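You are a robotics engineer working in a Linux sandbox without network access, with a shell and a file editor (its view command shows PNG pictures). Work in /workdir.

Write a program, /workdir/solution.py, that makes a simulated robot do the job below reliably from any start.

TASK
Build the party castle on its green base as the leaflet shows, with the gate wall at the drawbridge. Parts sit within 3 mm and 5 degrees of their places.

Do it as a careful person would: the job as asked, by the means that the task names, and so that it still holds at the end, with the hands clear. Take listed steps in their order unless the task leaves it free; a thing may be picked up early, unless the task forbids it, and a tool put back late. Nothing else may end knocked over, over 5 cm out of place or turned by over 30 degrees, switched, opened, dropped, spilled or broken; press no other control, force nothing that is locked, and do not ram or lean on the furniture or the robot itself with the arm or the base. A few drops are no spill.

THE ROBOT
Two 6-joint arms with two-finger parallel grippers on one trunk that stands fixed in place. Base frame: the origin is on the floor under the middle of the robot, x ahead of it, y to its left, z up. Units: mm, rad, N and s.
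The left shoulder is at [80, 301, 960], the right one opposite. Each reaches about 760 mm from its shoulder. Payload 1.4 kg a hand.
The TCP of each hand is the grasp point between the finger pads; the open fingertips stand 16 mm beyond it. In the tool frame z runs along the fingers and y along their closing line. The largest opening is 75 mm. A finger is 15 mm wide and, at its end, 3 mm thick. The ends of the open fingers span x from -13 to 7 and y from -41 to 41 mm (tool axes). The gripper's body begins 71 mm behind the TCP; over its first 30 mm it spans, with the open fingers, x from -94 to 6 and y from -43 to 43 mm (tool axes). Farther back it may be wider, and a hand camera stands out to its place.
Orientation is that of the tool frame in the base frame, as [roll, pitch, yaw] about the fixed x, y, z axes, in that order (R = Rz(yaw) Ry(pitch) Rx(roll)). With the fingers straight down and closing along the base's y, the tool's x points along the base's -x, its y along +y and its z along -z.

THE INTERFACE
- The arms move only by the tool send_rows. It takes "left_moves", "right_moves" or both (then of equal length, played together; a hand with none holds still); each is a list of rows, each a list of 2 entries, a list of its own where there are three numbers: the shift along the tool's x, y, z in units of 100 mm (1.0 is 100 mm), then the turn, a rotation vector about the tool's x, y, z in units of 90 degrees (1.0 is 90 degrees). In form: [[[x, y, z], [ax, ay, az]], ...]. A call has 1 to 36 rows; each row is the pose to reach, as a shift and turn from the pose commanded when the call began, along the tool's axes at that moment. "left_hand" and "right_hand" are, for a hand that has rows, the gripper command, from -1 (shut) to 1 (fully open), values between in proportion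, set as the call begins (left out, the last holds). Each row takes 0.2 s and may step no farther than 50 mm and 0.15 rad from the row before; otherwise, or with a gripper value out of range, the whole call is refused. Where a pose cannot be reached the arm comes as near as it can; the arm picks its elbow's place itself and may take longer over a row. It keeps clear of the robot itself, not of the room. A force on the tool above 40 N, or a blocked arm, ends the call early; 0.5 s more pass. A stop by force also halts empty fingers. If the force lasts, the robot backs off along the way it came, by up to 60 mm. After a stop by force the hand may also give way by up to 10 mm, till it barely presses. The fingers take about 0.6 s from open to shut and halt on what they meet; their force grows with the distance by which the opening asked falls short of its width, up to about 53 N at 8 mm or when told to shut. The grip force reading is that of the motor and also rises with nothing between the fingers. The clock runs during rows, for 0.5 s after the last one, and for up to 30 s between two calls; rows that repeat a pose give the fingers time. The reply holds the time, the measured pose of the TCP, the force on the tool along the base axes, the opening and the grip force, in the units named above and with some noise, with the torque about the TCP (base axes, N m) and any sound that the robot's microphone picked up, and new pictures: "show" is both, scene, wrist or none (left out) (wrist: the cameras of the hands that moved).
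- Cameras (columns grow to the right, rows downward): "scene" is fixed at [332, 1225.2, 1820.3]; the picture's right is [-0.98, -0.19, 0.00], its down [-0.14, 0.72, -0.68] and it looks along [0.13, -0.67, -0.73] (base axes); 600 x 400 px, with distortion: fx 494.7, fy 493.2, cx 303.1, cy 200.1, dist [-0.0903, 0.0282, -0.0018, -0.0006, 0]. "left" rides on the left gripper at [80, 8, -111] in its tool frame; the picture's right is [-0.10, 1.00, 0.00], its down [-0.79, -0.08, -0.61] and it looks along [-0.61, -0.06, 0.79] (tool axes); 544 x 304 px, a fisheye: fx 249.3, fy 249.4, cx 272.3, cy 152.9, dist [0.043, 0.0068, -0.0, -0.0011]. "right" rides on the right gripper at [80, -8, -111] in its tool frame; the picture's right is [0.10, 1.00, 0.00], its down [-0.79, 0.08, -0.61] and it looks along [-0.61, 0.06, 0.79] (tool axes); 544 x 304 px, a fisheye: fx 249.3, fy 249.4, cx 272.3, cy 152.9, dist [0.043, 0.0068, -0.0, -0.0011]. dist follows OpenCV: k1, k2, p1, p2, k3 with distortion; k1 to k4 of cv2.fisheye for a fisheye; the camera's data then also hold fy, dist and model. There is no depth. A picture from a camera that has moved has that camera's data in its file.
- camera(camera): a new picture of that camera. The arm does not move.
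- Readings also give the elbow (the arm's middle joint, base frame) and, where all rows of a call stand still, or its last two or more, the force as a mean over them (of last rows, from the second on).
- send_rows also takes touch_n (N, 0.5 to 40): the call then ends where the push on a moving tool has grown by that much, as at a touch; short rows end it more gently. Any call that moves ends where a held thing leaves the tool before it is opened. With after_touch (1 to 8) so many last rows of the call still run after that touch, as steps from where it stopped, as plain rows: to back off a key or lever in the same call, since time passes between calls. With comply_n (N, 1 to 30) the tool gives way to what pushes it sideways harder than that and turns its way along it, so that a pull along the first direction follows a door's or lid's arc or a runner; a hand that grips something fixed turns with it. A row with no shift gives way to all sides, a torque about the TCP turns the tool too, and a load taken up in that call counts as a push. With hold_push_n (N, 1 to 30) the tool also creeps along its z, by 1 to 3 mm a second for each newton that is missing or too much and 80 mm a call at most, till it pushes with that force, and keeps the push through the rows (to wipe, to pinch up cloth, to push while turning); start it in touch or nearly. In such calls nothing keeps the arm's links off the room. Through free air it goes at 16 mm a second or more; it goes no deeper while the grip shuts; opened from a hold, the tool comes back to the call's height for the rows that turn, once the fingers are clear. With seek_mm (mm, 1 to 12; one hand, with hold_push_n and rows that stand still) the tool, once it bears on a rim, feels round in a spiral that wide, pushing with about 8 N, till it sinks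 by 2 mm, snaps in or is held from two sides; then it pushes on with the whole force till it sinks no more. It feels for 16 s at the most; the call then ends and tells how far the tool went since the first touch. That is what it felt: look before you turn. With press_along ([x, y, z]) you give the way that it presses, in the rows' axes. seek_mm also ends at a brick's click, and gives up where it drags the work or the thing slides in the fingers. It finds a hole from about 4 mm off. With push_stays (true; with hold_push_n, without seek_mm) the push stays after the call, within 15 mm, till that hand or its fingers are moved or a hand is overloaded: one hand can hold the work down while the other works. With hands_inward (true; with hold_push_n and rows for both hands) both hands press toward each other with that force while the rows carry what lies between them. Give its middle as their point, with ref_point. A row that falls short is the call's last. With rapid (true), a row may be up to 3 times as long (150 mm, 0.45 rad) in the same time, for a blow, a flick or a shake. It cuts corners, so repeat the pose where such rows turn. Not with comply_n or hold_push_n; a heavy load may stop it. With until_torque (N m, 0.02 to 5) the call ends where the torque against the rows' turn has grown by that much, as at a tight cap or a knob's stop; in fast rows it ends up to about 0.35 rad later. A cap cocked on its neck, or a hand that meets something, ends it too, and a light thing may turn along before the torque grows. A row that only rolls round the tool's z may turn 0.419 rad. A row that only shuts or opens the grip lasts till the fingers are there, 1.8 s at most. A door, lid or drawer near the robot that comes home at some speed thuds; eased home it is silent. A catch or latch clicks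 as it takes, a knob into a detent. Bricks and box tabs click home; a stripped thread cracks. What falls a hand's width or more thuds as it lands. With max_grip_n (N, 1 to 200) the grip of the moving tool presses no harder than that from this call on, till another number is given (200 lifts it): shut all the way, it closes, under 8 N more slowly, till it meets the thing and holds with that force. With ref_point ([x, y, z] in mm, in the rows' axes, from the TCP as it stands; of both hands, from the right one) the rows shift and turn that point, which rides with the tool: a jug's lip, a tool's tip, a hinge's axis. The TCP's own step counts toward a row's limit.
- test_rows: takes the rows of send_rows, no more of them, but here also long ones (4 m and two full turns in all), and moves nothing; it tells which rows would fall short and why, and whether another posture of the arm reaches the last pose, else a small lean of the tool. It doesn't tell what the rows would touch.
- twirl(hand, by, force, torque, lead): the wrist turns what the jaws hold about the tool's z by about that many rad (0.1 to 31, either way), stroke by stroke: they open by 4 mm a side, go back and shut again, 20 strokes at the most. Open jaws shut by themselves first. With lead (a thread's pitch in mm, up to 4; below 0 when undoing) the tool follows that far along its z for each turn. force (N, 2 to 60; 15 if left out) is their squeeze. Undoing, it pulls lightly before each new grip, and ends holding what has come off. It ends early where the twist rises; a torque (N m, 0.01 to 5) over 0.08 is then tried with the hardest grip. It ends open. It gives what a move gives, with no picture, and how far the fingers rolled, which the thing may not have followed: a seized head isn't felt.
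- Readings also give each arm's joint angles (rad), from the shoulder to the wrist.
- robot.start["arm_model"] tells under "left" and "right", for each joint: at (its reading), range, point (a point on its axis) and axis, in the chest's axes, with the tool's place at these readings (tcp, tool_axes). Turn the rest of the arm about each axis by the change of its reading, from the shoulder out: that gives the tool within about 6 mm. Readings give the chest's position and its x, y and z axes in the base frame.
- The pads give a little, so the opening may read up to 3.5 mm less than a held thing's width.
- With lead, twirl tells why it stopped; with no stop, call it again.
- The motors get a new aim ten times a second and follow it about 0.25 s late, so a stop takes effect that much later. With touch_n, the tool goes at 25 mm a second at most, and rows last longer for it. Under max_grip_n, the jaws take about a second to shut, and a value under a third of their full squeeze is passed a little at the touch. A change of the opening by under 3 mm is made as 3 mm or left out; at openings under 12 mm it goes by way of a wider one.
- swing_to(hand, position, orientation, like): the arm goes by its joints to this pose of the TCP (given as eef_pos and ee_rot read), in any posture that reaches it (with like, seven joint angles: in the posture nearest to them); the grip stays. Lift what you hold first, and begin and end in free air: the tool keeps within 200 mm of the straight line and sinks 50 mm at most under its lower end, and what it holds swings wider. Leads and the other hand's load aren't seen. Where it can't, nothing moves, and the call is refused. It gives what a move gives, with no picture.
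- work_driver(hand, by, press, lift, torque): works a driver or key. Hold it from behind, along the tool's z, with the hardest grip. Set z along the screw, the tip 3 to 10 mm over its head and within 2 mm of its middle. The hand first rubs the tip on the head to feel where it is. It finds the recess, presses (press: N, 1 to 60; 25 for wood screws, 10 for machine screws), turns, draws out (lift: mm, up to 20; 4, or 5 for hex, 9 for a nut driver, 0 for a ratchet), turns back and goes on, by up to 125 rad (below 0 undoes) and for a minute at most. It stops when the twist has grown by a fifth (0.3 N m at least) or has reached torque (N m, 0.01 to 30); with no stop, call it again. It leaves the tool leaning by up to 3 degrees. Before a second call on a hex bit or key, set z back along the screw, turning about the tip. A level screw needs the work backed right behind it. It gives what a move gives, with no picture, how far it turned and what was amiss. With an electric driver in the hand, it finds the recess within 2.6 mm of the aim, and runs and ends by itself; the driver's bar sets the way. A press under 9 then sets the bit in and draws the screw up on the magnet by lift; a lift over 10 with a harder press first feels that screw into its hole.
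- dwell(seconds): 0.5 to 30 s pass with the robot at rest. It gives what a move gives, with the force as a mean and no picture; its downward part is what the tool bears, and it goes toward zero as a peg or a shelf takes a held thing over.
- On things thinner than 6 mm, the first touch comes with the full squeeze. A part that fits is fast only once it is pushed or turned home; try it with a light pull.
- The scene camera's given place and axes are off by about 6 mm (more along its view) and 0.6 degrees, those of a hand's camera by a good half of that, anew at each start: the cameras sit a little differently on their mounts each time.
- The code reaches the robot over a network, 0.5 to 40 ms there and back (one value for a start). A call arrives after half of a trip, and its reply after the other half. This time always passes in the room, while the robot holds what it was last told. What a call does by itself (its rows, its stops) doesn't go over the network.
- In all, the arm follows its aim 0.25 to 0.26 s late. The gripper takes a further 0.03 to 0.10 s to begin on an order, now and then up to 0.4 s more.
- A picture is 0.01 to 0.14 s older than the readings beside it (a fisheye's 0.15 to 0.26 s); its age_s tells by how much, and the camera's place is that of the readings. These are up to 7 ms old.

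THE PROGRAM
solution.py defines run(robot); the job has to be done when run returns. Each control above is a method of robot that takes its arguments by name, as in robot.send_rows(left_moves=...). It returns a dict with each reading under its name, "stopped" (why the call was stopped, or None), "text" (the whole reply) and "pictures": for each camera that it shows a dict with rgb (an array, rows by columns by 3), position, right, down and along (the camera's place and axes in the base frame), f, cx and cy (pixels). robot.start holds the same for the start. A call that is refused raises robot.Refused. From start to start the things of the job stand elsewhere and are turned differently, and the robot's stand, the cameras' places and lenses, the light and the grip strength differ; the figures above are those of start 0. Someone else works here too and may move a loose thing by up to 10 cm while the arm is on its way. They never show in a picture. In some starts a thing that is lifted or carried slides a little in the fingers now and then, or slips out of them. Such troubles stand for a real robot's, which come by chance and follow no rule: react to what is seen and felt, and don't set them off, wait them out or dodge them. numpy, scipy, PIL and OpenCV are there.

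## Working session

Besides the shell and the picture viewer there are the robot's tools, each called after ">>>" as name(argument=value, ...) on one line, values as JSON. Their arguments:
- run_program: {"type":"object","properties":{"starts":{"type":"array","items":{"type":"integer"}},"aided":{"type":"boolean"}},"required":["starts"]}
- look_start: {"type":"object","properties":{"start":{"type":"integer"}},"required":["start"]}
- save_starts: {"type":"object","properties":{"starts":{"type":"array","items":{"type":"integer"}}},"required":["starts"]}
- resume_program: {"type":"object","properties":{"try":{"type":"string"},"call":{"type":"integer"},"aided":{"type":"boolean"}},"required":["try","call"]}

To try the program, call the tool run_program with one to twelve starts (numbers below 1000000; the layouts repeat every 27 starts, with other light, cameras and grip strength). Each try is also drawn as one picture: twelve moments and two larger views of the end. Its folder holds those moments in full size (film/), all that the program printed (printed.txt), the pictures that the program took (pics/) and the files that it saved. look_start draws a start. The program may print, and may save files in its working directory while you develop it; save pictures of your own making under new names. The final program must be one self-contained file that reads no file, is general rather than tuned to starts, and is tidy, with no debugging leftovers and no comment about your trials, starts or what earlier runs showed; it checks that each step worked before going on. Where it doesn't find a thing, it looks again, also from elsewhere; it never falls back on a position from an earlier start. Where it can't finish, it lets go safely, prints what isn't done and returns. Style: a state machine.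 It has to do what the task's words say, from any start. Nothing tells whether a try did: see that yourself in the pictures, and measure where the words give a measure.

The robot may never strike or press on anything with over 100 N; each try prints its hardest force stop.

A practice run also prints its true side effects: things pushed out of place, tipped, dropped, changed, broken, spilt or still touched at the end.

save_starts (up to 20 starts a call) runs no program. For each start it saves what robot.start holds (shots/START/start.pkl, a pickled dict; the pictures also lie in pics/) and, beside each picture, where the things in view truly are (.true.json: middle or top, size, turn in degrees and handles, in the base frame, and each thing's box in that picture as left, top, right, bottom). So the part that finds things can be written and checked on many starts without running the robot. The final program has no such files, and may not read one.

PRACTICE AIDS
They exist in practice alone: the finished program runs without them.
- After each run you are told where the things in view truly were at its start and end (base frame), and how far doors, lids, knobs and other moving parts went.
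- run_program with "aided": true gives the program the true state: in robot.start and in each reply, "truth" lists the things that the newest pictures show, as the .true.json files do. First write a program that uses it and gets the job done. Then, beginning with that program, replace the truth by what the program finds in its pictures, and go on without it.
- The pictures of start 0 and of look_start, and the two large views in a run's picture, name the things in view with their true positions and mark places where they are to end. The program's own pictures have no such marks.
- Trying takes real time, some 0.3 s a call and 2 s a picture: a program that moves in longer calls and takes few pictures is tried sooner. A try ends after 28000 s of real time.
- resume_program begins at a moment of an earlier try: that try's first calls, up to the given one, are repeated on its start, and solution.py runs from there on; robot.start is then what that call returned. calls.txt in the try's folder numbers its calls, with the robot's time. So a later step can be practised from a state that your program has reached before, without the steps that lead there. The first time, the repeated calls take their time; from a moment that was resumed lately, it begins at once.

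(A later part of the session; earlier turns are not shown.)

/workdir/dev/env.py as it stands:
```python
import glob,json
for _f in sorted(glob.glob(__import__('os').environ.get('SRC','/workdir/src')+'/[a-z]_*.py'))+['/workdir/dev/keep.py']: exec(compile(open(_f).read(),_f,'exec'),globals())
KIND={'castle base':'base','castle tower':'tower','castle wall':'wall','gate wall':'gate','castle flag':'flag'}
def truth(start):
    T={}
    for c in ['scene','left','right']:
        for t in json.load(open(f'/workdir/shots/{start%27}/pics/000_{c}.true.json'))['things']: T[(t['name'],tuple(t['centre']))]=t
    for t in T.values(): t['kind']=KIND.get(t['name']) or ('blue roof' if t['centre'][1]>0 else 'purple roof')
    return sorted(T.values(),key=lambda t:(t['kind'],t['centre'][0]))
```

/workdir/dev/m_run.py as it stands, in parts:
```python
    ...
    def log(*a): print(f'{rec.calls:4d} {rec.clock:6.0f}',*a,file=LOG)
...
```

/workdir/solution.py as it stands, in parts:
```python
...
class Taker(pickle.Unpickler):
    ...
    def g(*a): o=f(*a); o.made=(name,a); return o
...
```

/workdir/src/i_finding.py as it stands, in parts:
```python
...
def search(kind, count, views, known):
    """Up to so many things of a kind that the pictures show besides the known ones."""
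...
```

```bash
cd /workdir && cat src/i_finding.py; cat dev/m_run.py
```

```text
# ---------------------------------------------------------------- finding things


class Thing(Body):
    """A part of the castle, or a fixture."""

    def __init__(self, kind, pose):
        super().__init__(pose, SHAPES[kind])
        self.kind = kind
        self.stance = None  # its pose in the base's frame, once it is in its place


def paint_of(view, paint):
    return likeness(view.image, PAINT_TABLE[PAINT_NAMES.index(paint)])


def agreement(sightings, body, limit=1.0):
    """How many of a body's edge points are found where they should be, and what share of those in view that is."""
    own = [sighting for sighting in sightings if sighting.body is body]
    count = sum(sighting.agreeing(limit) for sighting in own)
    return count, count / max(1, sum(len(sighting.points) for sighting in own))


def shown(sightings, bodies):
    """Whether bodies are found where they should be; None if too little of them is in view to tell."""
    own = [sighting for sighting in sightings if sighting.body in bodies]
    count, total = sum(sighting.agreeing() for sighting in own), sum(len(sighting.points) for sighting in own)
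    return True if count >= max(22, 0.42 * total) else False if count < 0.3 * total - 14 else None


def spot_base(view):
    """The base's pose, flat on the table, from one picture that shows nearly all of it; or None."""
    mask = cv2.morphologyEx((paint_of(view, "green") > 0.5).astype(np.uint8), cv2.MORPH_OPEN, np.ones((3, 3)))
    _, labels, sizes, _ = cv2.connectedComponentsWithStats(cv2.dilate(mask, np.ones((9, 9))))
    found = []
    for label in np.argsort(-sizes[1:, cv2.CC_STAT_AREA])[:3] + 1:
        pixels = np.argwhere((labels == label) & (mask > 0))[:, ::-1]
        middle, sides, angle = cv2.minAreaRect(view.on_level(pixels, BASE_TOP - 3)[:, :2].astype(np.float32))
        if min(sides) < 150 or max(sides) > 300:
            continue
        for quarter in range(4):
            base = Thing("base", standing(*middle, BASE_TOP, (angle + 90 * quarter) * DEG))
            sightings, _ = fit([view], [base], [Belief(base, spread(25, [3, 3, 8]))], reaches=(20, 12, 8, 4, 2, 1.5))
            found.append((*agreement(sightings, base), base.pose))
    count, share, pose = max(found, key=lambda entry: entry[0], default=(0, 0, None))
    return standing(*pose[:2, 3], BASE_TOP, yaw_of(pose)) if count > 100 and share > 0.55 else None


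def locate(thing, views, others, weight, reaches):
    """Fits one thing to the nearest pictures that show it; returns its agreement with them."""
    probes = apply(thing.pose, LOOKS[thing.kind].corners)
    near = sorted(views, key=lambda view: norm(view.pose[:3, 3] - thing.centre))
    shown = [copy.copy(view) for view in itertools.islice((view for view in near if view.shows(probes).mean() > 0.4), 7)]
    beliefs = [Belief(thing, weight)] + [Belief(view, spread(0.7, 0.15)) for view in shown]
    sightings = fit(shown, [thing], beliefs, others, reaches)[0]
    count, share = agreement(sightings, thing)
    return count - 0.7 * max((sighting.agreeing() for sighting in sightings), default=0), share


# How each kind is picked out: its paint, the corners of a convex patch of that, and the ways that it may rest,
# each as its lean, the heights over the table and the turns to try.
Look = collections.namedtuple("Look", "paint corners rests")
WALL_RESTS = [(0, (9,), range(0, 180, 12)), (90, (4, 20), range(0, 360, 20))]
ROOF_RESTS = [(0, (0, 9, 18), (0,)), (15, (0,), range(0, 360, 45)), (116, (4, 18), range(0, 360, 30))]
FLAG_RESTS = [(0, (7,), range(0, 360, 15)), (90, (4, 18), range(0, 360, 20)), (-90, (4, 18), range(0, 360, 20))]
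LOOKS = {
    "base": Look("green", rectangle((-105, 105), (-110, 110)), []),
    "tower": Look("cream", box((-22, 22), (-22, 22), (0, TOWER_HEIGHT)).corners, []),
    "wall": Look("grey", box((-WALL_HALF, WALL_HALF), (-3, 3), (0, WALL_HEIGHT - 4)).corners, WALL_RESTS),
    "gate": Look("pink", box((-WALL_HALF, WALL_HALF), (-3, 3), (0, GATE_HEIGHT - 4)).corners, WALL_RESTS),
    "blue roof": Look("blue", SHAPES["blue roof"].corners[::4], ROOF_RESTS),
    "purple roof": Look("purple", SHAPES["purple roof"].corners[::4], ROOF_RESTS),
    "flag": Look("yellow", SHAPES["flag"].solids[1].corners, FLAG_RESTS),
    "rack": Look("board", rectangle((-139, 139), (-134, 134), BOARD_HEIGHT), []),
    "stand": Look("board", rectangle((-139, 139), (-134, 134), BOARD_HEIGHT), []),
    "leaflet": Look("green", apply(PAGE, PAGE_PATCHES[0]), [(0, (0,), range(-40, 41, 3))]),
}
HOLDERS = {"rack": (("wall", "gate"), RACK_PLACES), "stand": (("flag",), STAND_PLACES)}
FIXTURES = ("leaflet", *HOLDERS)
COMPASS = np.array(circle(1, 0, 12))[:, :2]
WINDOW_SPOTS = np.array([apply(turn(Z, quarter * math.pi / 2), (side * WINDOW_MIDDLE, -TOWER_HALF, np.mean(WINDOW_HEIGHTS)))
                         for quarter in range(4) for side in (-1, 1)])


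def placed_at(poses, points):
    return np.asarray(points, float) @ poses[:, :3, :3].transpose(0, 2, 1) + poses[:, None, :3, 3]


def read_off(view, values, pixels):
    """A map's values at pixels, and which of those the picture shows."""
    columns, rows = np.moveaxis(np.clip(np.round(pixels), 0, view.size - 1).astype(int), -1, 0)
    return values[rows, columns], view.contains(pixels) & view.open_pixels[rows, columns]


def filling(views, maps, poses, corners):
    """How well the paint in the pictures fills the outline of a convex patch at each pose, and ends there."""
    places = placed_at(poses, corners)
    total, count = np.zeros(len(poses)), np.zeros(len(poses))
    outward = np.vstack([COMPASS, unit(COMPASS + np.roll(COMPASS, 1, 0))])
    for view, values in zip(views, maps):
        near = np.flatnonzero(view.shows(places.mean(1)) & (norm(places.mean(1) - view.pose[:3, 3]) < 600))
        pixels = view.project(places[near])
        rim = np.take_along_axis(pixels, (pixels @ COMPASS.T).argmax(1)[..., None], 1)
        rim = np.hstack([rim, (rim + np.roll(rim, 1, 1)) / 2])
        inside, seen = read_off(view, values, 0.75 * rim + 0.25 * rim.mean(1, keepdims=True))
        outside = read_off(view, values, rim + 4 * outward)[0]
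        total[near] += (inside * (1 - 0.7 * outside) * seen).mean(1)
        count[near] += seen.mean(1)
    return total / (count + 1)


def blobs(view, values, least, most):
    """The middles of the patches in a map that have between so many pixels."""
    _, _, sizes, middles = cv2.connectedComponentsWithStats(((values > 0.5) & view.open_pixels).astype(np.uint8))
    return middles[1:][(sizes[1:, cv2.CC_STAT_AREA] >= least) & (sizes[1:, cv2.CC_STAT_AREA] <= most)]


def resting(kind, lean):
    """The pose of a thing that is tipped about its x axis by so many degrees and rests on the level z = 0."""
    pose = turn(X, lean * DEG)
    return shifted(pose, -Z * apply(pose, SHAPES[kind].corners)[:, 2].min())


def blob_guesses(kind, views, maps):
    """Poses that put the middle of a thing's paint on the middle of a patch, for each way that it may rest."""
    rests = np.reshape([standing(0, 0, TABLE + height, yaw * DEG) @ resting(kind, lean)
                        for lean, heights, yaws in LOOKS[kind].rests for height in heights for yaw in yaws], (-1, 4, 4))
    middles = placed_at(rests, LOOKS[kind].corners).mean(1)
    for view, values in zip(views, maps):
        for pixel in blobs(view, values, 15 if kind == "flag" else 150, 30000):
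            poses = rests.copy()
            poses[:, :3, 3] += view.on_level(pixel, middles[:, 2]) - middles
            yield from poses


def window_map(view):
    """Where a picture has small patches that are more purple than the cream round them."""
    logs = np.log(view.image + 4)
    blue = cv2.GaussianBlur(logs[..., 2] - logs[..., 1], (0, 0), 0.8)
    peaks = cv2.morphologyEx(blue, cv2.MORPH_TOPHAT, np.ones((15, 15)))
    return ramp(peaks, 0.2, 0.12) * ramp(blue, 0.03, 0.1) * (logs[..., 0] > logs[..., 1] + 0.03)


def tower_guesses(views, maps):
    """Poses of a tower, upright, leaning or lying, whose upper face has its windows on two patches."""
    middle = WINDOW_SPOTS[:2].mean(0)
    for view, values in zip(views, maps):
        pixels = blobs(view, values, 5, 700)
        for lean in (0, 25, 55, 78, 90, 105):
            rest = shifted(resting("tower", -lean), Z * (TABLE + 4))
            places = view.on_level(pixels, apply(rest, middle)[2])
            gaps = places[:, None] - places
            for i, j in np.argwhere(abs(norm(gaps) - 2 * WINDOW_MIDDLE) < 4.5):
                pose = turn(Z, math.atan2(gaps[i, j, 1], gaps[i, j, 0])) @ rest
                pose = shifted(pose, (places[i] + places[j]) / 2 - apply(pose, middle))
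                if apply(inverse(pose), view.pose[:3, 3])[1] < -2 * TOWER_HALF:
                    yield pose


def peg_guesses(views):
    """Poses of an upright tower that has its peg on a small wooden patch; seen from above it shows no windows."""
    for view in views:
        for pixel, height in itertools.product(blobs(view, paint_of(view, "wood"), 30, 700), (0, BOARD_HEIGHT)):
            x, y, _ = view.on_level(pixel, TABLE + height + TOWER_HEIGHT + 0.7 * PEG_HEIGHT)
            yield from (standing(x, y, TABLE + height, yaw * DEG) for yaw in range(0, 90, 15))


def holder_guesses(kind, known):
    """Poses of a part in each place of its holder, or of a holder round each of its parts."""
    for holder, (kinds, places) in HOLDERS.items():
        for thing, place in itertools.product(known, places):
            if thing.kind == holder and kind in kinds:
                yield thing.pose @ place
            elif thing.kind in kinds and kind == holder:
                for pose in (thing.pose @ turn(Z, half) @ inverse(place) for half in (0, math.pi)):
                    yield standing(*pose[:2, 3], TABLE, yaw_of(pose))


def guesses(kind, views, known):
    """Likely poses of a thing of this kind, the likeliest first."""
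    maps = [paint_of(view, LOOKS[kind].paint) for view in views]
    windows = [window_map(view) for view in views] if kind == "tower" else []
    held = list(holder_guesses(kind, known))
    marked = [*tower_guesses(views, windows), *peg_guesses(views)] if windows else []
    poses = np.reshape([*held, *blob_guesses(kind, views, maps), *marked], (-1, 4, 4))
    favour = 0.3 * (np.arange(len(poses)) < len(held))
    kept = (abs(poses[:, 0, 3] - 510) < 390) & (abs(poses[:, 1, 3] - 100) < 700)
    poses = poses[kept]
    scores = filling(views, maps, poses, LOOKS[kind].corners) + favour[kept]
    if kind == "leaflet":
        scores += filling(views, maps, poses, apply(PAGE, PAGE_PATCHES[1]))
    if windows:
        hits, seen = zip(*(read_off(view, cv2.dilate(values, np.ones((5, 5))), view.project(placed_at(poses, WINDOW_SPOTS)))
                           for view, values in zip(views, windows)))
        scores += (np.array(hits) * seen).sum((0, 2)) / (np.sum(seen, (0, 2)) + 8)
    order = np.argsort(-scores)
    return poses[order[scores[order] > 0.15]]


def overlap(thing, other):
    """Whether two things would be in the same place; boards only count among themselves."""
    if (thing.kind in HOLDERS) != (other.kind in HOLDERS):
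        return False
    cores = [apply(body.pose, 0.7 * body.shape.edges[::8, :3] + 0.3 * body.shape.centre) for body in (thing, other)]
    near = 6 if thing.kind == other.kind else -4
    return min(thing.distance(cores[1]).min(), other.distance(cores[0]).min()) < near


def search(kind, count, views, known):
    """Up to so many things of a kind that the pictures show besides the known ones."""
    found, tried = [], []
    weight = spread([10, 10, 0.5], [0.1, 0.1, 6]) if kind in FIXTURES else spread(8, 10)
    for pose in guesses(kind, views, known):
        thing, corners = Thing(kind, pose), apply(pose, LOOKS[kind].corners)
        if any(norm(corners[:, None] - earlier).min(1).max() < 9 for earlier in tried):
            continue
        if any(overlap(thing, other) for other in known) or sum(overlap(thing, entry[2]) for entry in found) >= 3:
            continue
        tried.append(corners)
        points, share = locate(thing, views, known, weight, (24, 16) * (kind == "leaflet") + (10, 6, 3, 1.5))
        if points > 30 and share > 0.45 and not any(overlap(thing, other) for other in known):
            found.append((points * share ** 2, share, thing))
        best = []
        for _, share, thing in sorted(found, key=lambda entry: -entry[0]):
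            if len(best) < count and not any(overlap(thing, other) for _, other in best):
                best.append((share, thing))
        if len(tried) >= 6 + 7 * count or sum(share > 0.8 for share, _ in best) == count:
            break
    return [thing for _, thing in best] if tried else []


def run(robot):
    opt=dict(l.split('=') for l in open('/workdir/dev/options.txt').read().split())
    resumed=robot.start.get('clock',0)>0.5
    rec=Recorder(robot); LOG=open('log.txt','w',buffering=1); FITS=[]; t0=time.process_time()
    def log(*a): print(f'{rec.calls:4d} {rec.clock:6.0f}',*a,file=LOG)
    G_['log']=log
    if resumed:
        b=take(opt['resume'],rec); rec.calls=b.call; state=getattr(b,b.state)
        for a in b.arms: a.note(robot.start)
        for k,v in dict(unchecked=[],excess=None,origin=None).items(): b.__dict__.setdefault(k,v)
        for s,p in b.placed.items():
            if getattr(p,'stance',None) is None: p.stance=inverse(b.base.pose)@p.pose if s in FLAGS+ROOFS else s.pose
    else: b=Builder(rec); state=b.prepare
    cur=['']
    NAME={'tower':'castle tower','wall':'castle wall','gate':'gate wall','flag':'castle flag','base':'castle base'}
    def things(t): return t['things'] if isinstance(t,dict) and 'things' in t else [x for v in t.values() for x in things(v)] if isinstance(t,dict) else t
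    def true(p):
        if rec.truth is None: return ''
        T=[t for t in things(rec.truth) if t['name']==NAME.get(p.kind,'tower roof')]; c=p.centre
        if not T: return 'true?'
        t=min(T,key=lambda t:norm(t['centre']-c)); per={'tower':90,'wall':180,'gate':180}.get(p.kind,360)
        return f"true {np.int32(np.round(t['centre']-c))} L{t['tilt']}"+('' if 'roof' in p.kind else f" Y{wrap(t['yaw']-yaw_of(p.pose)/DEG,per):.0f}")
    seen={}
    def watch(t):
        now={}
        for x in things(t): now.setdefault(x['name'],[]).append(np.array(x['centre']))
            for c in v:
                if k in seen and ('castle' in k or 'roof' in k or 'gate' in k) and min(norm(c-o) for o in seen[k])>4 and (b.part is None or norm(c-b.part.centre)>45) and (b.take is None or norm(c-b.arm.tool[:3,3])>75) and all(norm(c-q.centre)>9 for q in b.things()) and b.fixtures: log('   TRULY MOVED',k,c)
            seen.setdefault(k,[]).extend(c for c in v if all(norm(c-o)>1 for o in seen[k]))
    rec.watch=watch
    def patch(owner,name):
        def deco(g):
            f=owner[name] if isinstance(owner,dict) else getattr(owner,name)
            h=lambda *a,**k:g(f,*a,**k); h.__name__=name
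            owner.__setitem__(name,h) if isinstance(owner,dict) else setattr(owner,name,h)
        return deco
    @patch(Arm,'look')
    def _(f,a):
        v=f(a); v.number=rec.calls; v.side=a.side; return v
    last=[None]
    @patch(G_,'fit')
    def _(f,*a,**k):
        r=f(*a,**k); last[0]=r[0]; return r
    def record(tag):
        by={}
        for s in last[0] or []:
            if len(s.points):
                m=np.full(len(s.points),np.nan); m[s.found]=s.misses()[0]
                by.setdefault((s.view.number,s.view.side),[]).append(np.column_stack([s.view.project(apply(s.body.pose,s.points)),m]).astype(np.float32))
        for k,v in by.items(): FITS.append((tag,*k,np.vstack(v)))
    def agr(body): return '/'.join(f'{s.agreeing()}:{len(s.points)}' for s in last[0] if s.body is body)
    quiet=[0]
    @patch(Workshop,'gone')
    def _(f,w,v):
        quiet[0]=1; r=f(w,v); quiet[0]=0
        if r: log('   GONE',[(p.kind,np.int32(p.centre).tolist(),true(p)) for p in r])
        return r
    @patch(Workshop,'confirm')
    def _(f,w,th,views,*a,**k):
        p=th.pose; r=f(w,th,views,*a,**k)
        if views and (not quiet[0] or r is False):
            record(cur[0]); log('   confirm',th.kind,r,fmt(difference(th.pose,p)),agr(th),('tool-miss',fmt(difference(w.arm.tool,th.pose@w.take.tool))) if cur[0]=='grasp' and not w.arm.load else '',true(th))
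        return r
    @patch(Workshop,'fit_castle')
    def _(f,w,views,part=None,*a,**k):
        if not a:
            w.p0=[v.pose for v in views],w.base.pose; r=f(w,views,part); record(cur[0])
            for s,q in [(None,w.base),*w.placed.items()]:
                if shown(r,[q]) is False or cur[0]=='inspect': log('   ABSENT' if shown(r,[q]) is False else '   seen',s and s.name,agr(q),fmt(difference(q.pose,w.base.pose@s.pose)) if s else '',true(q))
            return r
        p,B=w.p0; r=f(w,views,part,*a,**k); record(cur[0])
        log('   castle base',agr(w.base),fmt(difference(w.base.pose,B))[[0,1,5]],'part',agr(part),'cam',*[norm(difference(v.pose,q)[:3]).round(1) for v,q in zip(views,p)],*(('off',fmt(difference(part.pose,w.seat(w.slot)))) if part and (cur[0]!='line_up' or part.pose[2,3]<w.entry()[2,3]+5) else ()),true(part))
        return r
    @patch(Workshop,'find_slide')
    def _(f,w,a,views):
        p=a.load.pose; f(w,a,views); d=difference(a.load.pose,p)
        if len(views)==1 or norm(d[:3])>3:
            last[0]=[Sighting(v,a.load,w.things()) for v in views]; [s.search(1.5) for s in last[0]]; record('slide')
            log('   SLID' if norm(d[:3])>5 else '   hold',fmt(d),agr(a.load),a.opening,true(a.load))
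    @patch(Builder,'watch_flag')
    def _(f,w):
        r=f(w); log('   flag twist %.1f'%(w.twist/DEG),'lean %.1f'%(lean_of(w.part.pose)/DEG),agr(w.part),'tool-miss',fmt(difference(r,w.take.pose@w.take.tool)),'touch %.1f'%touching(r,w.part.pose,w.excess),true(w.part)); return r
    @patch(Builder,'look_at_flag')
    def _(f,w,views):
        r=f(w,views)
        if cur[0]=='check_flag': record('flag'); log('   look',w.slot.name,len(views),'twist %.1f'%(w.twist/DEG),'lean %.1f'%(lean_of(w.part.pose)/DEG),'share %.2f'%r,agr(w.part),true(w.part),*[np.round(unit(v.pose[:3,3]-w.part.centre)@w.part.pose[:3,:3],1) for v in views])
        return r
    @patch(Arm,'send')
    def _(f,a,aims,*x,**k):
        a0=a.aim
        try: return f(a,aims,*x,**k)
        except Trouble as e:
            if 'reach' in str(e): keep((a.sign,a0,np.array(aims),a.other.read,str(e)),f'reach_{rec.calls}.pkl')
            raise
    @patch(Arm,'dipped')
    def _(f,a,h):
        r=f(a,h); log('     miss',np.round(difference(r[1],b.entry())*[1,1,1,1/DEG,1/DEG,1/DEG],2)[[0,1,3,4,5]],'h %.1f'%(a.load.pose[2,3]-h),'hold',fmt(difference(a.hold,inverse(b.take.grasp.tool)))); return r
    for n in('shake_to','dip','trim','shake'):
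        @patch(Arm,n)
        def _(f,a,*x,n=n):
            r=f(a,*x); log('    ',n,*((np.flatnonzero(x[1])+1,) if n=='shake' else ('F',a.force))); return r
    @patch(Arm,'grip')
    def _(f,a,o,*x,**k):
        r=f(a,o,*x,**k)
        if cur[0] in('grasp','push_home','set_down','turn_flag'): log('   grip',o,'->',a.opening,'F',a.force)
        return r
    @patch(Workshop,'recognise')
    def _(f,w,views):
        n=len(w.parts); f(w,views); log('   found',*[f'{p.kind}{np.int32(p.centre)}L{lean_of(p.pose)/DEG:.0f}' for p in w.parts[n:]],[(x.kind,np.int32(x.pose[:2,3]).tolist()) for x in w.fixtures],'missing',dict(w.missing()))
        if w.missing() and 'views' in opt or opt.get('views')=='2': keep(w,f'views_{rec.calls}.pkl')
    class Stop(Exception): pass
    STATES=[n for n in vars(Builder) if n in 'prepare take_stock choose approach grasp set_down carry line_up push_home check_place recover finish post_observer inspect turn_flag reach_flag check_flag'.split()]
    for n in STATES:
        @patch(Builder,n)
        def _(f,w,n=n):
            cur[0]=n
            if n in('choose','recover'):
                w.call=rec.calls; w.state=n; w.sightings=None; v=w.views; w.views=[]; keep(w,f'ck_{rec.calls}.pkl'); w.views=v
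                with open('fits.pkl','wb') as o: pickle.dump(FITS,o)
            if len(w.placed)>=int(opt.get('parts',99)) and n=='choose' or w.troubles>int(opt.get('troubles',99)): raise Stop
            log(n.upper()); t=time.process_time()
            try: r=f(w)
            except (Trouble,w.refused) as e: log('  TROUBLE',e); w.said=getattr(w,'said',[])+[f'{rec.calls} {n} {e}'[:90]]; raise
            if n=='choose' and r==w.approach:
                k=w.take; T=k.pose@k.tool
                log('  ->',w.slot.name,np.int32(w.part.centre),k.arm.side,'pinch',k.grasp.pinch,'tilt %.0f'%(math.acos(-T[2,2])/DEG),'in part %.0f'%(math.acos(-k.grasp.tool[2,2])/DEG),'skew %.0f'%(k.skew/DEG),'open',k.opening,'rest',None if w.rest is None else (np.int32(w.rest[:3,3]),round(lean_of(w.rest)/DEG)),'cpu %.0f'%(time.process_time()-t))
            return r
    G_['print']=lambda *a,**k:(__import__('builtins').print(*a,**k) if k else log('PRINT',*a))
    try: experiment(b) if 'experiment' in G_ else b.run(getattr(b,state.__name__ if not resumed else b.state))
    except Stop: pass
    except Exception: log(traceback.format_exc()); b.said=getattr(b,'said',[])+[traceback.format_exc()[-200:]]
    with open('fits.pkl','wb') as o: pickle.dump(FITS,o)
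    b.views=[]; b.sightings=None; keep(b,'end.pkl')
    log('END placed',len(b.placed),'troubles',b.troubles,'cpu',round(time.process_time()-t0))
    __import__('builtins').print(len(b.placed),'placed')
```

```bash
cd /workdir && cat src/j_planning.py; sed -n 1,126p src/d_arm.py | grep -n "def \|^[A-Z_, ]* =" ; cat dev/t68.py; cat dev/ed.py; cat dev/sm.sh
```

```text
# ---------------------------------------------------------------- grasps and plans

SNUG = 3.5  # the least clearance of a hand at a grasp unless there is no other way, in mm
BACK_OFF, LIFT, HOVER = 55.0, 34.0, 14.0
FLAG_DEPTH = 21.0

# A way to hold a part: the tool's pose and the point between the pads in the part's frame, the part's width there,
# how much wider the fingers are to open, and how little it is liked.
Grasp = collections.namedtuple("Grasp", "tool pinch width spare cost")


def grasp(pinch, pad, axes, width, spare, cost):
    return Grasp(frame(pinch, axes) @ frame(np.negative(pad)), np.array(pinch, float), width, spare, cost)


def tower_grasps():
    return [grasp((0, 0, height), (-5, 0, 2), tool_axes(0.0, tilt * DEG), 2 * TOWER_HALF, 26,
                  min(((tilt - 20) / 40) ** 2, 5 + abs(tilt) / 60) + abs(72 - height) / 25)
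            for height in (84, 72, 56, 42, 28) for tilt in np.arange(-150, 151, 7.5)]


def wall_grasps(height):
    faces = [grasp((x, 0, height - depth), (-3, 0, 7), tool_axes(0.0, tilt * DEG), WALL_THICK, 26,
                   ((tilt - 20) / 40) ** 2 + abs(x) / 25 + (26 - depth) / 16)
             for depth in (13, 26) for x in (-42, -28, -14, 0, 14, 28, 42) for tilt in np.arange(-60, 91, 7.5)]
    flat = rotation(X * math.pi / 2)
    edges = [grasp((x, 0, height / 2), (6 * np.sign(tilt), 0, 14.5), flat @ tool_axes(0.0, tilt * DEG), height, 13, 8)
             for x in (-30, 30) for tilt in (-30, -15, 0, 15, 30, 45)]
    return faces + edges * (height < FULL_OPENING - 8)


def roof_grasps():
    return [grasp((0, 0, 2.5 + 6 * (abs(math.cos(tilt)) + abs(math.sin(tilt)))), (0, 0, 10), tool_axes(0.0, tilt),
                  2 * ROOF_RADIUS, 21, ((tilt / DEG - 15) / 40) ** 2) for tilt in np.arange(-150, 151, 7.5) * DEG]


def flag_grasps():
    return [grasp((2, 0, 50), (-2, 0, 7), tool_axes(heading, tilt * DEG), 2 * POLE_RADIUS, 24, ((tilt - 20) / 40) ** 2)
            for heading in (0.0, math.pi) for tilt in np.arange(-45, 91, 7.5)]


def skews(axis, most, step, price):
    """Turns by which the fingers may stand askew to a part, which then turns into line as they shut; with their costs."""
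    return [(rotation(axis * sign * angle * DEG), price * (angle / most) ** 1.5 + 0.5, angle * DEG)
            for angle in np.arange(step, most + 1, step) for sign in (-1, 1)]


class Handling:
    """How a kind of part may be gripped and put down, and how exactly it has to be brought to its place."""

    def __init__(self, grasps, symmetry, askew, force, play, levers, rests, regrasp, makeshifts=()):
        """`levers` tell how many mm of the play a rad of lean and a rad of turn use up. `rests` are the leans and turns
        in which it may be set down, and `regrasp` is the cost of that. `makeshifts` are the ways to let it go before
        it is home, each as its lean, its turn, how far it still has to slide, and the cost of that."""
        self.grasps, self.force, self.play, self.rests, self.regrasp = grasps, force, play, rests, regrasp
        self.weights = np.array([1, 1, 1, levers[0], levers[0], levers[1]])
        self.tools = np.array([each.tool for each in grasps])
        self.pinches = np.array([each.pinch for each in grasps])
        self.costs = np.array([each.cost for each in grasps])
        self.openings = np.array([each.width + each.spare for each in grasps])
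        self.releases = np.minimum(self.openings, [each.width + 18 for each in grasps])
        self.symmetries = np.array([turn(Z, k * 2 * math.pi / symmetry) for k in range(symmetry)])
        self.skews = [(np.eye(3), 0.0, 0.0), *askew]
        self.makeshifts = [(0, 0, 0, 0.0), *makeshifts]


WALL_MAKESHIFTS = [(0, 0, short, short / 5) for short in (8, 16, 24, 32)] + [
    (sign * lean, 0, short, 5 + 1.5 * lean) for lean, short in ((3, 40), (6, 62), (9, 72)) for sign in (-1, 1)]
FLAG_MAKESHIFTS = [(sign * lean, 0, 0, 1 + lean / 2) for lean in (3, 6) for sign in (-1, 1)] + [
    (0, sign * angle, 0, 6 + angle / 8) for angle in (20, 40, 60) for sign in (-1, 1)]
TOWER_SKEWS = skews(Z, 24, 12, 3) + skews(X, 30, 10, 4)
TOWER_SKEWS += [(first @ second, 4 + cost + more, max(angle, other)) for first, cost, angle in skews(Z, 24, 12, 3)
                for second, more, other in skews(X, 30, 15, 4)]
SHORT_GRIPS = [(0, 0.0), (12, 3.0)]  # how far the fingers may stop short on a tower, and the cost of that
UPRIGHT = [(0, yaw) for yaw in range(0, 360, 45)]
ROOF_HANDLING = Handling(roof_grasps(), 24, [], 25, 0.8, (15, 0), UPRIGHT[:1], 12)
HANDLING = {
    "tower": Handling(tower_grasps(), 4, TOWER_SKEWS, 30, 0.55, (14, 22),
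                      [(0, yaw) for yaw in (0, 30, 60)] + [(90, yaw) for yaw in range(0, 360, 30)], 12),
    "wall": Handling(wall_grasps(WALL_HEIGHT), 2, skews(X, 28, 4, 14), 25, 0.7, (28, 53), UPRIGHT[:4], 60, WALL_MAKESHIFTS),
    "gate": Handling(wall_grasps(GATE_HEIGHT), 2, skews(X, 28, 4, 14), 25, 0.7, (28, 53), UPRIGHT[:4], 60, WALL_MAKESHIFTS),
    "blue roof": ROOF_HANDLING, "purple roof": ROOF_HANDLING,
    "flag": Handling(flag_grasps(), 1, skews(Z, 56, 8, 5), 20, 0.6, (12, 7), UPRIGHT, np.inf, FLAG_MAKESHIFTS),
}


class Slot:
    """A place in the castle: the part's pose in the base's frame, how far above that it enters its socket,
    grooves or hole, and the places whose parts hold it."""

    def __init__(self, name, kind, pose, depth, supports=()):
        self.name, self.kind, self.pose, self.depth, self.supports = name, kind, pose, depth, supports


CORNERS = ("front left", "front right", "back right", "back left")
TOWER_TOP = TOWER_HEIGHT - SOCKET_DEPTH
TOWERS = [Slot(f"{name} tower", "tower", standing(x, y, -SOCKET_DEPTH), SOCKET_DEPTH) for name, (x, y) in zip(CORNERS, SOCKETS)]
WALLS = [Slot(name, kind, standing(*np.add(SOCKETS[i - 1], SOCKETS[i]) / 2, 0, (i + 1) % 2 * math.pi / 2), TOWER_TOP,
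              (TOWERS[i - 1], TOWERS[i]))
         for i, (name, kind) in enumerate([("left wall", "wall"), ("gate", "gate"), ("right wall", "wall"), ("back wall", "wall")])]
ROOFS = [Slot(f"{name} roof", f"{colour} roof", shifted(tower.pose, Z * TOWER_HEIGHT), PEG_HEIGHT, (tower,))
         for name, tower, colour in zip(CORNERS, TOWERS, ("purple", "blue", "purple", "blue"))]
FLAGS = [Slot(f"{name} flag", "flag", shifted(roof.pose, Z * (ROOF_HEIGHT - FLAG_DEPTH)), FLAG_DEPTH, (roof,))
         for name, roof in zip(CORNERS, ROOFS)]
STEPS = [TOWERS, [WALLS[0], *WALLS[2:]], [WALLS[1]], ROOFS, FLAGS]

# A way to let go of a part: its pose then, the heights above that to come down through, and the cost.
Way = collections.namedtuple("Way", "pose rises cost")


def slot_ways(base, slot):
    for lean, twist, short, cost in HANDLING[slot.kind].makeshifts:
        mouth = base.pose @ slot.pose @ standing(0, 0, slot.depth, twist * DEG)
        top = slot.depth - short + HOVER
        yield Way(mouth @ turn(X, lean * DEG) @ frame(Z * (short - slot.depth)),
                  np.linspace(top, 0, math.ceil(top / 30), endpoint=False), cost)


def backed_off(tools, distance):
    """Tool poses drawn away from a part, half upward and half back along the fingers."""
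    poses = np.array(tools)
    poses[..., :3, 3] += distance * unit(Z - poses[..., :3, 2])
    return poses


def ease(arm, bodies, tools, opening, rises, daring=False):
    """The cost of coming to each tool pose, of leaving it, and of rising from it by the given heights; inf if it can't.
    With `daring`, the last margins are given up."""
    costs, index = np.full(len(tools), np.inf), np.arange(len(tools))
    moves = [lambda poses: poses, lambda poses: backed_off(poses, BACK_OFF), lambda poses: backed_off(poses, 20)]
    moves += [functools.partial(shifted, shift=Z * rise) for rise in rises]
    postures, slack = [], np.full(len(tools), 1.0)
    for move in moves:
        joints = np.full((len(tools), 6), np.nan)
        joints[index] = arm.calibration.backward(move(tools[index]))
        slack[index] = np.minimum(slack[index], arm.calibration.leeway(joints[index]))
        index = index[slack[index] > (-0.05 if daring else -0.02)]
        postures.append(joints)
    space, room = Space(arm, bodies + arm.other.bodies(arm.other.parked), opening), np.full(len(tools), 12.0)
    for joints in postures:
        if len(index):
            room[index] = np.minimum(room[index], space.clearance(joints[index], 12.0))
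            index = index[room[index] >= (-2.0 if daring else 1.0)]
    costs[index] = (4 * ((12 - room) / 8.5) ** 2 + 10 * np.maximum(0, SNUG - room)
                    + 3 * np.maximum(0, 1 - slack / 0.3) ** 2 + 800 * np.maximum(0, -slack))[index]
    return costs


class Options:
    """For each arm and each grasp of a part, the cheapest way found to have the hand there."""

    def __init__(self, handling):
        self.handling = handling
        self.costs = np.full((2, len(handling.grasps)), np.inf)
        self.details = {}

    def offer(self, arms, bodies, pose, tools, openings, rises, cost, skew=0.0):
        """Tries tool poses, given in the part's frame, and keeps those that are cheaper than what is known."""
        poses = pose @ self.handling.symmetries
        for (side, arm), opening in itertools.product(enumerate(arms), np.unique(openings)):
            grasps = np.flatnonzero((openings == opening) & (self.costs[side] > cost))
            if len(grasps):
                tried = (poses[:, None] @ tools[grasps]).reshape(-1, 4, 4)
                costs = cost + ease(arm, bodies, tried, opening, rises).reshape(len(poses), -1)
                for index, best, least in zip(grasps, costs.argmin(0), costs.min(0)):
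                    if least < self.costs[side, index]:
                        self.costs[side, index] = least
                        self.details[side, index] = Take(arm, self.handling.grasps[index], poses[best], tools[index],
                                                         opening, max(rises), skew)


# How a part is taken: `pose` is the one of its equivalent poses that `tool` is given in.
Take = collections.namedtuple("Take", "arm grasp pose tool opening lift skew")


def pick_options(arms, bodies, part, lift):
    """The ways to take a part where it is."""
    handling = HANDLING[part.kind]
    options = Options(handling)
    for (short, price), (twist, cost, angle) in itertools.product(SHORT_GRIPS[:1 + (part.kind == "tower")], handling.skews):
        tools = handling.tools @ frame(-Z * short)
        tools[:, :3, :3] = twist @ tools[:, :3, :3]
        tools[:, :3, 3] = handling.pinches + (tools[:, :3, 3] - handling.pinches) @ twist.T
        openings = np.minimum(handling.openings + 6 * round(9 * math.sin(angle)), FULL_OPENING)
        options.offer(arms, bodies + [part], part.pose, tools, openings, [lift], cost + price, angle)
    return options


def put_options(arms, bodies, kind, ways):
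    """The ways to let go of a part; where it then rests freely, they are also ways to take it up again."""
    handling = HANDLING[kind]
    options = Options(handling)
    for way in ways:
        options.offer(arms, bodies, way.pose, handling.tools, handling.releases, way.rises, way.cost)
    return options


def cheapest(first, second):
    """The cost of the best grasp that suits both, and how it is taken."""
    total = first.costs + second.costs + 2 * first.handling.costs
    return total.min(), first.details.get(np.unravel_index(total.argmin(), total.shape))


def best_way(arm, bodies, ways):
    """The best way to let go of what an arm holds, with the one of the equivalent poses that suits it; or None."""
    handling, ways = HANDLING[arm.load.kind], list(ways)
    poses = np.array([way.pose for way in ways])[:, None] @ handling.symmetries
    costs = np.array([way.cost + ease(arm, bodies, own @ inverse(arm.hold), arm.release, way.rises, daring=True)
                      for way, own in zip(ways, poses)])
    way, symmetry = np.unravel_index(costs.argmin(), costs.shape)
    return ways[way]._replace(pose=poses[way, symmetry]) if np.isfinite(costs.min()) else None


FLAG_SKIN = np.vstack([solid.skin(1.5)[0] for solid in SHAPES["flag"].solids])


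def flag_offsets(tools, pose, twist):
    """How far each point of a flag lies from the middle of the fingers, toward the one that would turn it back by `twist`,
    for each tool pose; NaN for points that the pads would pass by."""
    x, y, z = np.moveaxis((apply(pose, FLAG_SKIN) - tools[:, None, :3, 3]) @ tools[:, :3, :3], -1, 0)
    sides = np.sign(twist * tools[:, :3, 1] @ pose[:3, 1])
    return np.where((z < 16) & (x < 6) & (x > -6 - 0.88 * (16 - z)), sides[:, None] * y, np.nan)


def touching(tool, pose, twist):
    """The opening at which a finger meets a flag."""
    return 2 * np.fmax.reduce(flag_offsets(tool[None], pose, twist)[0])


def way_to_turn(arms, bodies, flag, twist):
    """The best place for a hand to turn a flag back by `twist` with one finger, while the other stays clear; or None."""
    goal = flag.pose @ turn(Z, -twist)
    tools = np.array([goal @ frame((radius, 0, FLAG_HEIGHT - PENNANT_HEIGHT / 2), tool_axes(heading * DEG, tilt * DEG)) @ frame(-Z * 7)
                      for radius in (20, 26) for tilt in range(-45, 91, 15) for skew in range(-60, 61, 10)
                      for heading in (skew, skew + 180)])
    offsets = flag_offsets(tools, goal, twist)
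    front, back = np.fmax.reduce(offsets, 1), np.fmin.reduce(offsets, 1)
    levers = np.where(offsets > front[:, None] - 1.5, FLAG_SKIN[:, 0], np.inf).min(1)
    squareness = tools[:, :3, 1] @ goal[:3, 1]
    tools[:, :3, 3] += (np.sign(twist * squareness) * ((front + back) / 2 - 8))[:, None] * tools[:, :3, 1]
    start = np.fmax.reduce(flag_offsets(tools, flag.pose, twist), 1)
    usable = (levers > 10) & (start < FULL_OPENING / 2 - 5)
    tools, costs = tools[usable], (80 / levers + 3 / squareness ** 2 + 2 * tools[:, 2, 2])[usable]
    costs = np.array([costs + ease(arm, bodies + [flag], tools, FULL_OPENING, []) + ease(arm, bodies, tools, 18, []) for arm in arms])
    if not np.isfinite(costs).any():
        return None
    side, best = np.unravel_index(costs.argmin(), costs.shape)
    return Take(arms[side], None, goal, inverse(goal) @ tools[best], FULL_OPENING, 0.0, 0.0)


def ranked_jobs(now, later):
    """Pairs of a slot and a part, best first, from their costs at present and once the other slots are filled."""
    slots, parts = (list(dict.fromkeys(pair[k] for pair in now)) for k in (0, 1))

    def total(pair):
        others = [slot for slot in slots if slot is not pair[0]]
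        spare = [part for part in parts if part is not pair[1]] + [None] * (len(slots) - len(parts))
        return 1.05 * now[pair] + min(sum(later.get(other, 1000) for other in zip(others, order))
                                      for order in itertools.permutations(spare))

    return sorted(now, key=total)


def rough_cost(pick, put):
    """The cost of taking a part to a slot, with a guess at that of setting it down on the way, or of changing hands."""
    picks, puts = np.minimum(pick.costs.min(1), 60), np.minimum(put.costs.min(1), 60)
    return min(cheapest(pick, put)[0], 2.5 * min(pick.handling.regrasp, 100) + min((picks + puts).min(), 25 + picks.min() + puts.min()))


def squared(hold, grasp):
    """A part's pose in the tool frame once the fingers have turned it into line and pushed it to their middle."""
    pinch, normal = apply(hold, grasp.pinch), hold[:3, :3] @ grasp.tool[:3, 1]
    twist = unit(cross(normal, Y)) * math.acos(min(1.0, normal[1]))
    return frame(pinch * [1, 0, 1], rotation(twist) @ hold[:3, :3]) @ frame(-grasp.pinch)


def nearest_like(pose, kind, other):
    """Of the poses in which a part looks the same, the one nearest to another."""
    return min(pose @ HANDLING[kind].symmetries, key=lambda each: norm(difference(each, other)[3:]))
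5:SIDES = {"left": 1, "right": -1}
6:SHOULDER_OUT, UPPER_ARM, FOREARM, ELBOW_BEND, WRIST_DROP = 20.0, 264.0, math.hypot(245, 60), math.atan2(60, 245), 74.0
7:WRIST_TO_TCP, MOTOR_OUT = np.array([44.0, 0.0, 166.3]), 68.0
8:LOWEST = np.array([-2.583, -1.536, 0.035, -1.536, 0.035, -2.059])
9:HIGHEST = np.array([3.019, 2.059, 3.054, 1.536, 3.107, 2.059])
10:DOWN = np.diag([-1.0, 1.0, -1.0])
11:FULL_OPENING = 75.0
14:def turns(axis, angles):
25:def tool_axes(heading, tilt):
30:def hub(sign):
34:def links(sign, joints):
50:def forward(sign, joints):
54:def backward(sign, tool):
72:def leeway(joints):
79:def weight_torques(sign, joints):
92:def finger_solids(sign, opening):
102:def hand_shape(opening):
110:def wrist_shape(sign):
118:def limb_shape(length, radius):
123:def limb(start, end, radius):
exec(open('/workdir/dev/replay.py').read())
for r,n,k in [('038_start173',807,0),('038_start171',757,0),('038_start186',40,1)]+eval(sys.argv[1] if sys.argv[1:] else '[]'):
    R=Run(r); b=R.ck(n); a=b.arms[k]; sp=b.space(a)
    print(r,[l.split()[2] for l in R.log if l.split()[0].isdigit() and int(l.split()[0])<=n and l.split()[2].isupper()][-9:])
    print(' q',a.joints,'leeway',a.calibration.leeway(a.joints).round(2),'tool',np.int32(a.tool[:3,3]),'other',np.int32(a.other.tool[:3,3]),stride(a.other.parked,a.other.joints).round(),'clear',sp.clearance([a.joints,a.parked]))
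    for o in sp.bodies:
        c=Space(a,[o],a.opening).clearance([a.joints])[0]
        if c<21: print('   ',getattr(o,'kind',np.int32(o.centre)),round(c,1))
    for j in range(3): t=time.time(); f=route(sp,a.joints,a.parked,np.random.default_rng(j)); print('  route',bool(f),round(time.time()-t,1),end='')
    print('  other',bool(route(b.space(a.other),a.other.joints,a.other.parked,b.chance)))
# ed.py: helper for exact replacements
def sub(path,*pairs):
    p='/workdir/'+path; s=open(p).read()
    for a,b in zip(pairs[::2],pairs[1::2]):
        assert s.count(a)==1,(path,s.count(a),a[:70]); s=s.replace(a,b)
    open(p,'w').write(s)
def between(path,a,b,new):
    p='/workdir/'+path; s=open(p).read(); assert s.count(a)==1,(s.count(a),a); i=s.index(a); j=s.index(b,i+len(a)) if b else len(s)
    open(p,'w').write(s[:i]+new+s[j:])
#!/bin/sh
# sm.sh RUN : summary of the logs
for d in /workdir/runs/$1*; do echo "$(basename $d) $(tail -1 $d/log.txt) shakes $(grep -c ' shake' $d/log.txt) dips $(grep -c ' dip ' $d/log.txt)"; grep -E "TROUBLE|SLID|GONE|ABSENT|TRULY|Error|PRINT [NT][oh]" $d/log.txt | grep -v "castle is built" | sed 's/  */ /g' | cut -c1-${2:-150} | head -${3:-8}; done
```

```bash
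cd /workdir && cat dev/t70.py; cat /tmp/v.py; cat dev/roofset.py | head -40; cat dev/replay.py
```

```text
exec(open('/workdir/dev/env.py').read())
D=take('/tmp/roofset.pkl'); S={}
w=Workshop.__new__(Workshop); w.fixtures=[]
for name,p,others,V,lean in D:
    w.things=lambda:others; p.shape=SHAPES[p.kind]; level=abs(p.pose[2,:3]).max()>0.9999; bel=Belief(p,spread([5,5,2],[0.7 if level else 4]*2+[0.1])); res=[]
    f0=fit
    def fit(*a,**k):
        r=f0(*a,**k); res.append(agreement(r[0][-1:],p)[1]); return r
    for k in range(len(V)): w.confirm(p,V[:k+1],bel,(16,10,5,2.5,1.5) if k==0 else (10,5,2.5,1.5))
    fit=f0; S[name]=(p.kind[0],res,lean,lean_of(p.pose)/DEG)
for c in 'bp':
    A=np.array([(v[1]+[np.nan])[:4] for v in S.values() if v[0]==c and abs(v[2]-v[3])<8]); print(c,len(A),np.nanpercentile(A,[0,5,20,50],axis=0).round(2).tolist())
print(*[f'{k}{v[0]}{np.round(v[1],2)}L{v[2]}/{v[3]:.0f}' for k,v in S.items() if min(v[1])<.5 or abs(v[2]-v[3])>=8],sep='\n')
import sys
mode=sys.argv[1]
src=open('/workdir/dev/t70.py').read()
pre='''
if 'A' in mode:
    def agreeing(self,limit=1.0): return int((abs(self.misses()[0])<limit*max(1,190/norm(self.body.centre-self.view.pose[:3,3]))).sum())
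    Sighting.agreeing=agreeing
if 'B' in mode: PAINT_TABLE[PAINT_NAMES.index('blue'),2]=0.15
if 'C' in mode: PAINT_TABLE[PAINT_NAMES.index('blue'),2]=0.0; PAINT_TABLE[PAINT_NAMES.index('purple'),2]=0.2
if 'D' in mode: PAINT_TABLE[PAINT_NAMES.index('purple'),4]=0.32
'''
src=src.replace("D=take(",pre+"D=take(").replace("min(v[1])<.5","min(v[1])<.4")
exec(src)
exec(open('/workdir/dev/replay.py').read())
out=[]
for r in sorted(glob.glob('runs/03[3-8]_*')):
    r=os.path.basename(r); R=Run(r)
    for i,l in enumerate(R.log):
        w=l.split()
        if w[2:3]==['->'] and 'roof' in l:
            n=int(w[0]); c=np.array(re.search(r'\[(.*?)\]',l)[1].split(),float); calls=[]
            for m in R.log[i+1:]:
                if ' grip ' in m or 'CHOOSE' in m: break
                if 'confirm' in m and int(m.split()[0]) in R.M: calls.append(int(m.split()[0])); lean=re.search(r' L(\d+)',m)
            if len(calls)<3 or n not in R.cks: continue
            b=R.ck(n); p=min(b.parts,key=lambda p:norm(p.centre-c))
            for a in b.arms: a.opening=75; a.read=a.aim=a.parked
            V=[R.view(k,b) for k in dict.fromkeys(calls)]
            for v in V: v.arm=None
            out.append((f'{r[-3:]}@{n}',p,[t for t in b.things()+b.fixtures if t is not p],V,int(lean[1]) if lean else -1))
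keep(out,'/tmp/roofset.pkl'); print(len(out))
exec(open('/workdir/dev/env.py').read())
import re
class Run:
    def __init__(s,name):
        s.r=r='/workdir/runs/'+name
        pics=sorted((p for p in glob.glob(r+'/pics/*.png') if not os.path.basename(p).startswith('000_')),key=lambda p:int(os.path.basename(p).split('_')[0]))
        calls=[int(l.split()[0]) for l in open(r+'/calls.txt') if l.split()[-1]=='camera']; s.M=dict(zip(calls[::-1],pics[::-1]))
        s.log=open(r+'/log.txt').read().splitlines(); s.cks=sorted(int(re.findall(r'ck_(\d+)',p)[0]) for p in glob.glob(r+'/ck_*.pkl'))
    def ck(s,n): return take(f'{s.r}/ck_{n}.pkl')
    def marks(s,word): return [int(l.split()[0]) for l in s.log if l.split()[2:3]==[word]]
    def view(s,n,b):
        p=s.M[n]; a=b.arms['right' in os.path.basename(p)]; d=json.load(open(p[:-3]+'json')); d['rgb']=cv2.imread(p)[:,:,::-1]
        a.read=a.aim=backward(a.sign,camera_pose(d)@inverse(a.given_mount)); a.picture=d
        v=View(d,a.calibration.camera(a.read,a.strain),a.gripper(),TRUNK+a.other.bodies()); v.arm,v.read,v.strain,v.number=a,a.read,a.strain,n
        return v
```

```bash
cd /workdir && sed -n 72,78p src/d_arm.py; grep -n -A6 "def leeway" src/e_calibration.py; du -sh runs; df -h /workdir | tail -1; cat > dev/t71.py <<'E'
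import glob,re,collections,numpy as np
S=collections.defaultdict(list)
for f in sorted(glob.glob('/workdir/runs/0[2-9][0-9]_*/log.txt')):
    L=open(f).read().splitlines(); kind=None; st=None; g=[]
    for l in L:
        w=l.split()
        if w[2:3]==['->']: kind=next(k for k in('tower','wall','gate','roof','flag') if k in l); sk=re.search(r'skew (\d+)',l); sk=sk and int(sk[1])
        if len(w)==3 and w[2].isupper():
            if st=='GRASP' and g: S[kind].append((g,sk,f.split('/')[3],w[0]))
            st=w[2]; g=[]
        if w[2:4]==['grip','0']: g.append(round(float(w[5]),1))
for k,v in S.items():
    a=np.array([x[0][0] for x in v]); b=np.array([x[0][-1] for x in v]); print(k,len(v),np.percentile(a,[0,5,50,95,100]),np.percentile(b,[0,5,50,95,100]))
    m=np.median(b); print('   ',[x for x in v if abs(x[0][0]-m)>1.0 or abs(x[0][-1]-m)>1.0][:14])
E
python3 dev/t71.py
```

```text
def leeway(joints):
    """How far postures are from joint limits, a straight elbow and a locked wrist, in rad; negative if out of reach."""
    lowest = LOWEST + [0, 0, ELBOW_BEND + 0.15, 0, 0.2, 0]
    highest = HIGHEST - [0, 0, 0, 0, 0.2, 0]
    return np.nan_to_num(np.minimum(joints - lowest, highest - joints).min(-1), nan=-1.0)


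35:    def leeway(self, joints):
36-        """How far the motors' aims would be from their limits, in rad."""
37-        return leeway(joints - self.offsets) - 0.03
38-
39-    def bias(self, joints):
40-        return self.offsets + self.sag * weight_torques(self.sign, joints)
41-
5.2G	runs
/dev/vda        252G  6.9G   75G   9% /
tower 180 [43.5 43.6 43.7 43.9 46.3] [43.2 43.6 43.7 43.9 46.3]
    [([46.3, 46.3], 24, '034_start156', '249')]
wall 110 [ 5.2  5.3  5.4  5.9 17.6] [ 5.2    5.245  5.4    5.6   17.6  ]
    [([17.6], 24, '034_start141', '435'), ([14.4], 20, '034_start152', '451'), ([8.4, 5.6], 16, '034_start153', '415'), ([10.7, 5.4], 16, '037_start163', '428'), ([6.5, 5.4], 8, '038_start187', '475')]
gate 33 [5.2  5.26 5.4  5.6  5.6 ] [5.2  5.26 5.4  5.6  5.6 ]
    []
roof 130 [51.1   51.345 52.5   53.1   53.4  ] [51.1 51.3 52.5 53.1 53.4]
    [([51.3, 51.3], 0, '026_start16', '517'), ([51.3, 51.3], 0, '026_start2', '527'), ([51.3, 51.3], 0, '026_start2', '570'), ([51.2, 51.2], 0, '029_start30', '476'), ([51.1, 51.1], 0, '031_start81', '573'), ([51.2, 51.2], 0, '034_start150', '495'), ([51.5, 51.2], 0, '034_start150', '531'), ([51.4, 51.4], 0, '034_start152', '544'), ([51.4, 51.4], 0, '034_start153', '559'), ([51.4, 51.4], 0, '034_start153', '648'), ([51.4, 51.4], 0, '038_start172', '475'), ([51.1, 51.1], 0, '038_start175', '525')]
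flag 113 [0.  3.8 4.  4.1 4.2] [0.  3.8 4.  4.1 4.2]
    [([2.4, 2.4], 16, '034_start149', '714'), ([0.0, 0.0], 16, '034_start153', '973'), ([2.1, 2.1], 0, '034_start153', '993')]
```

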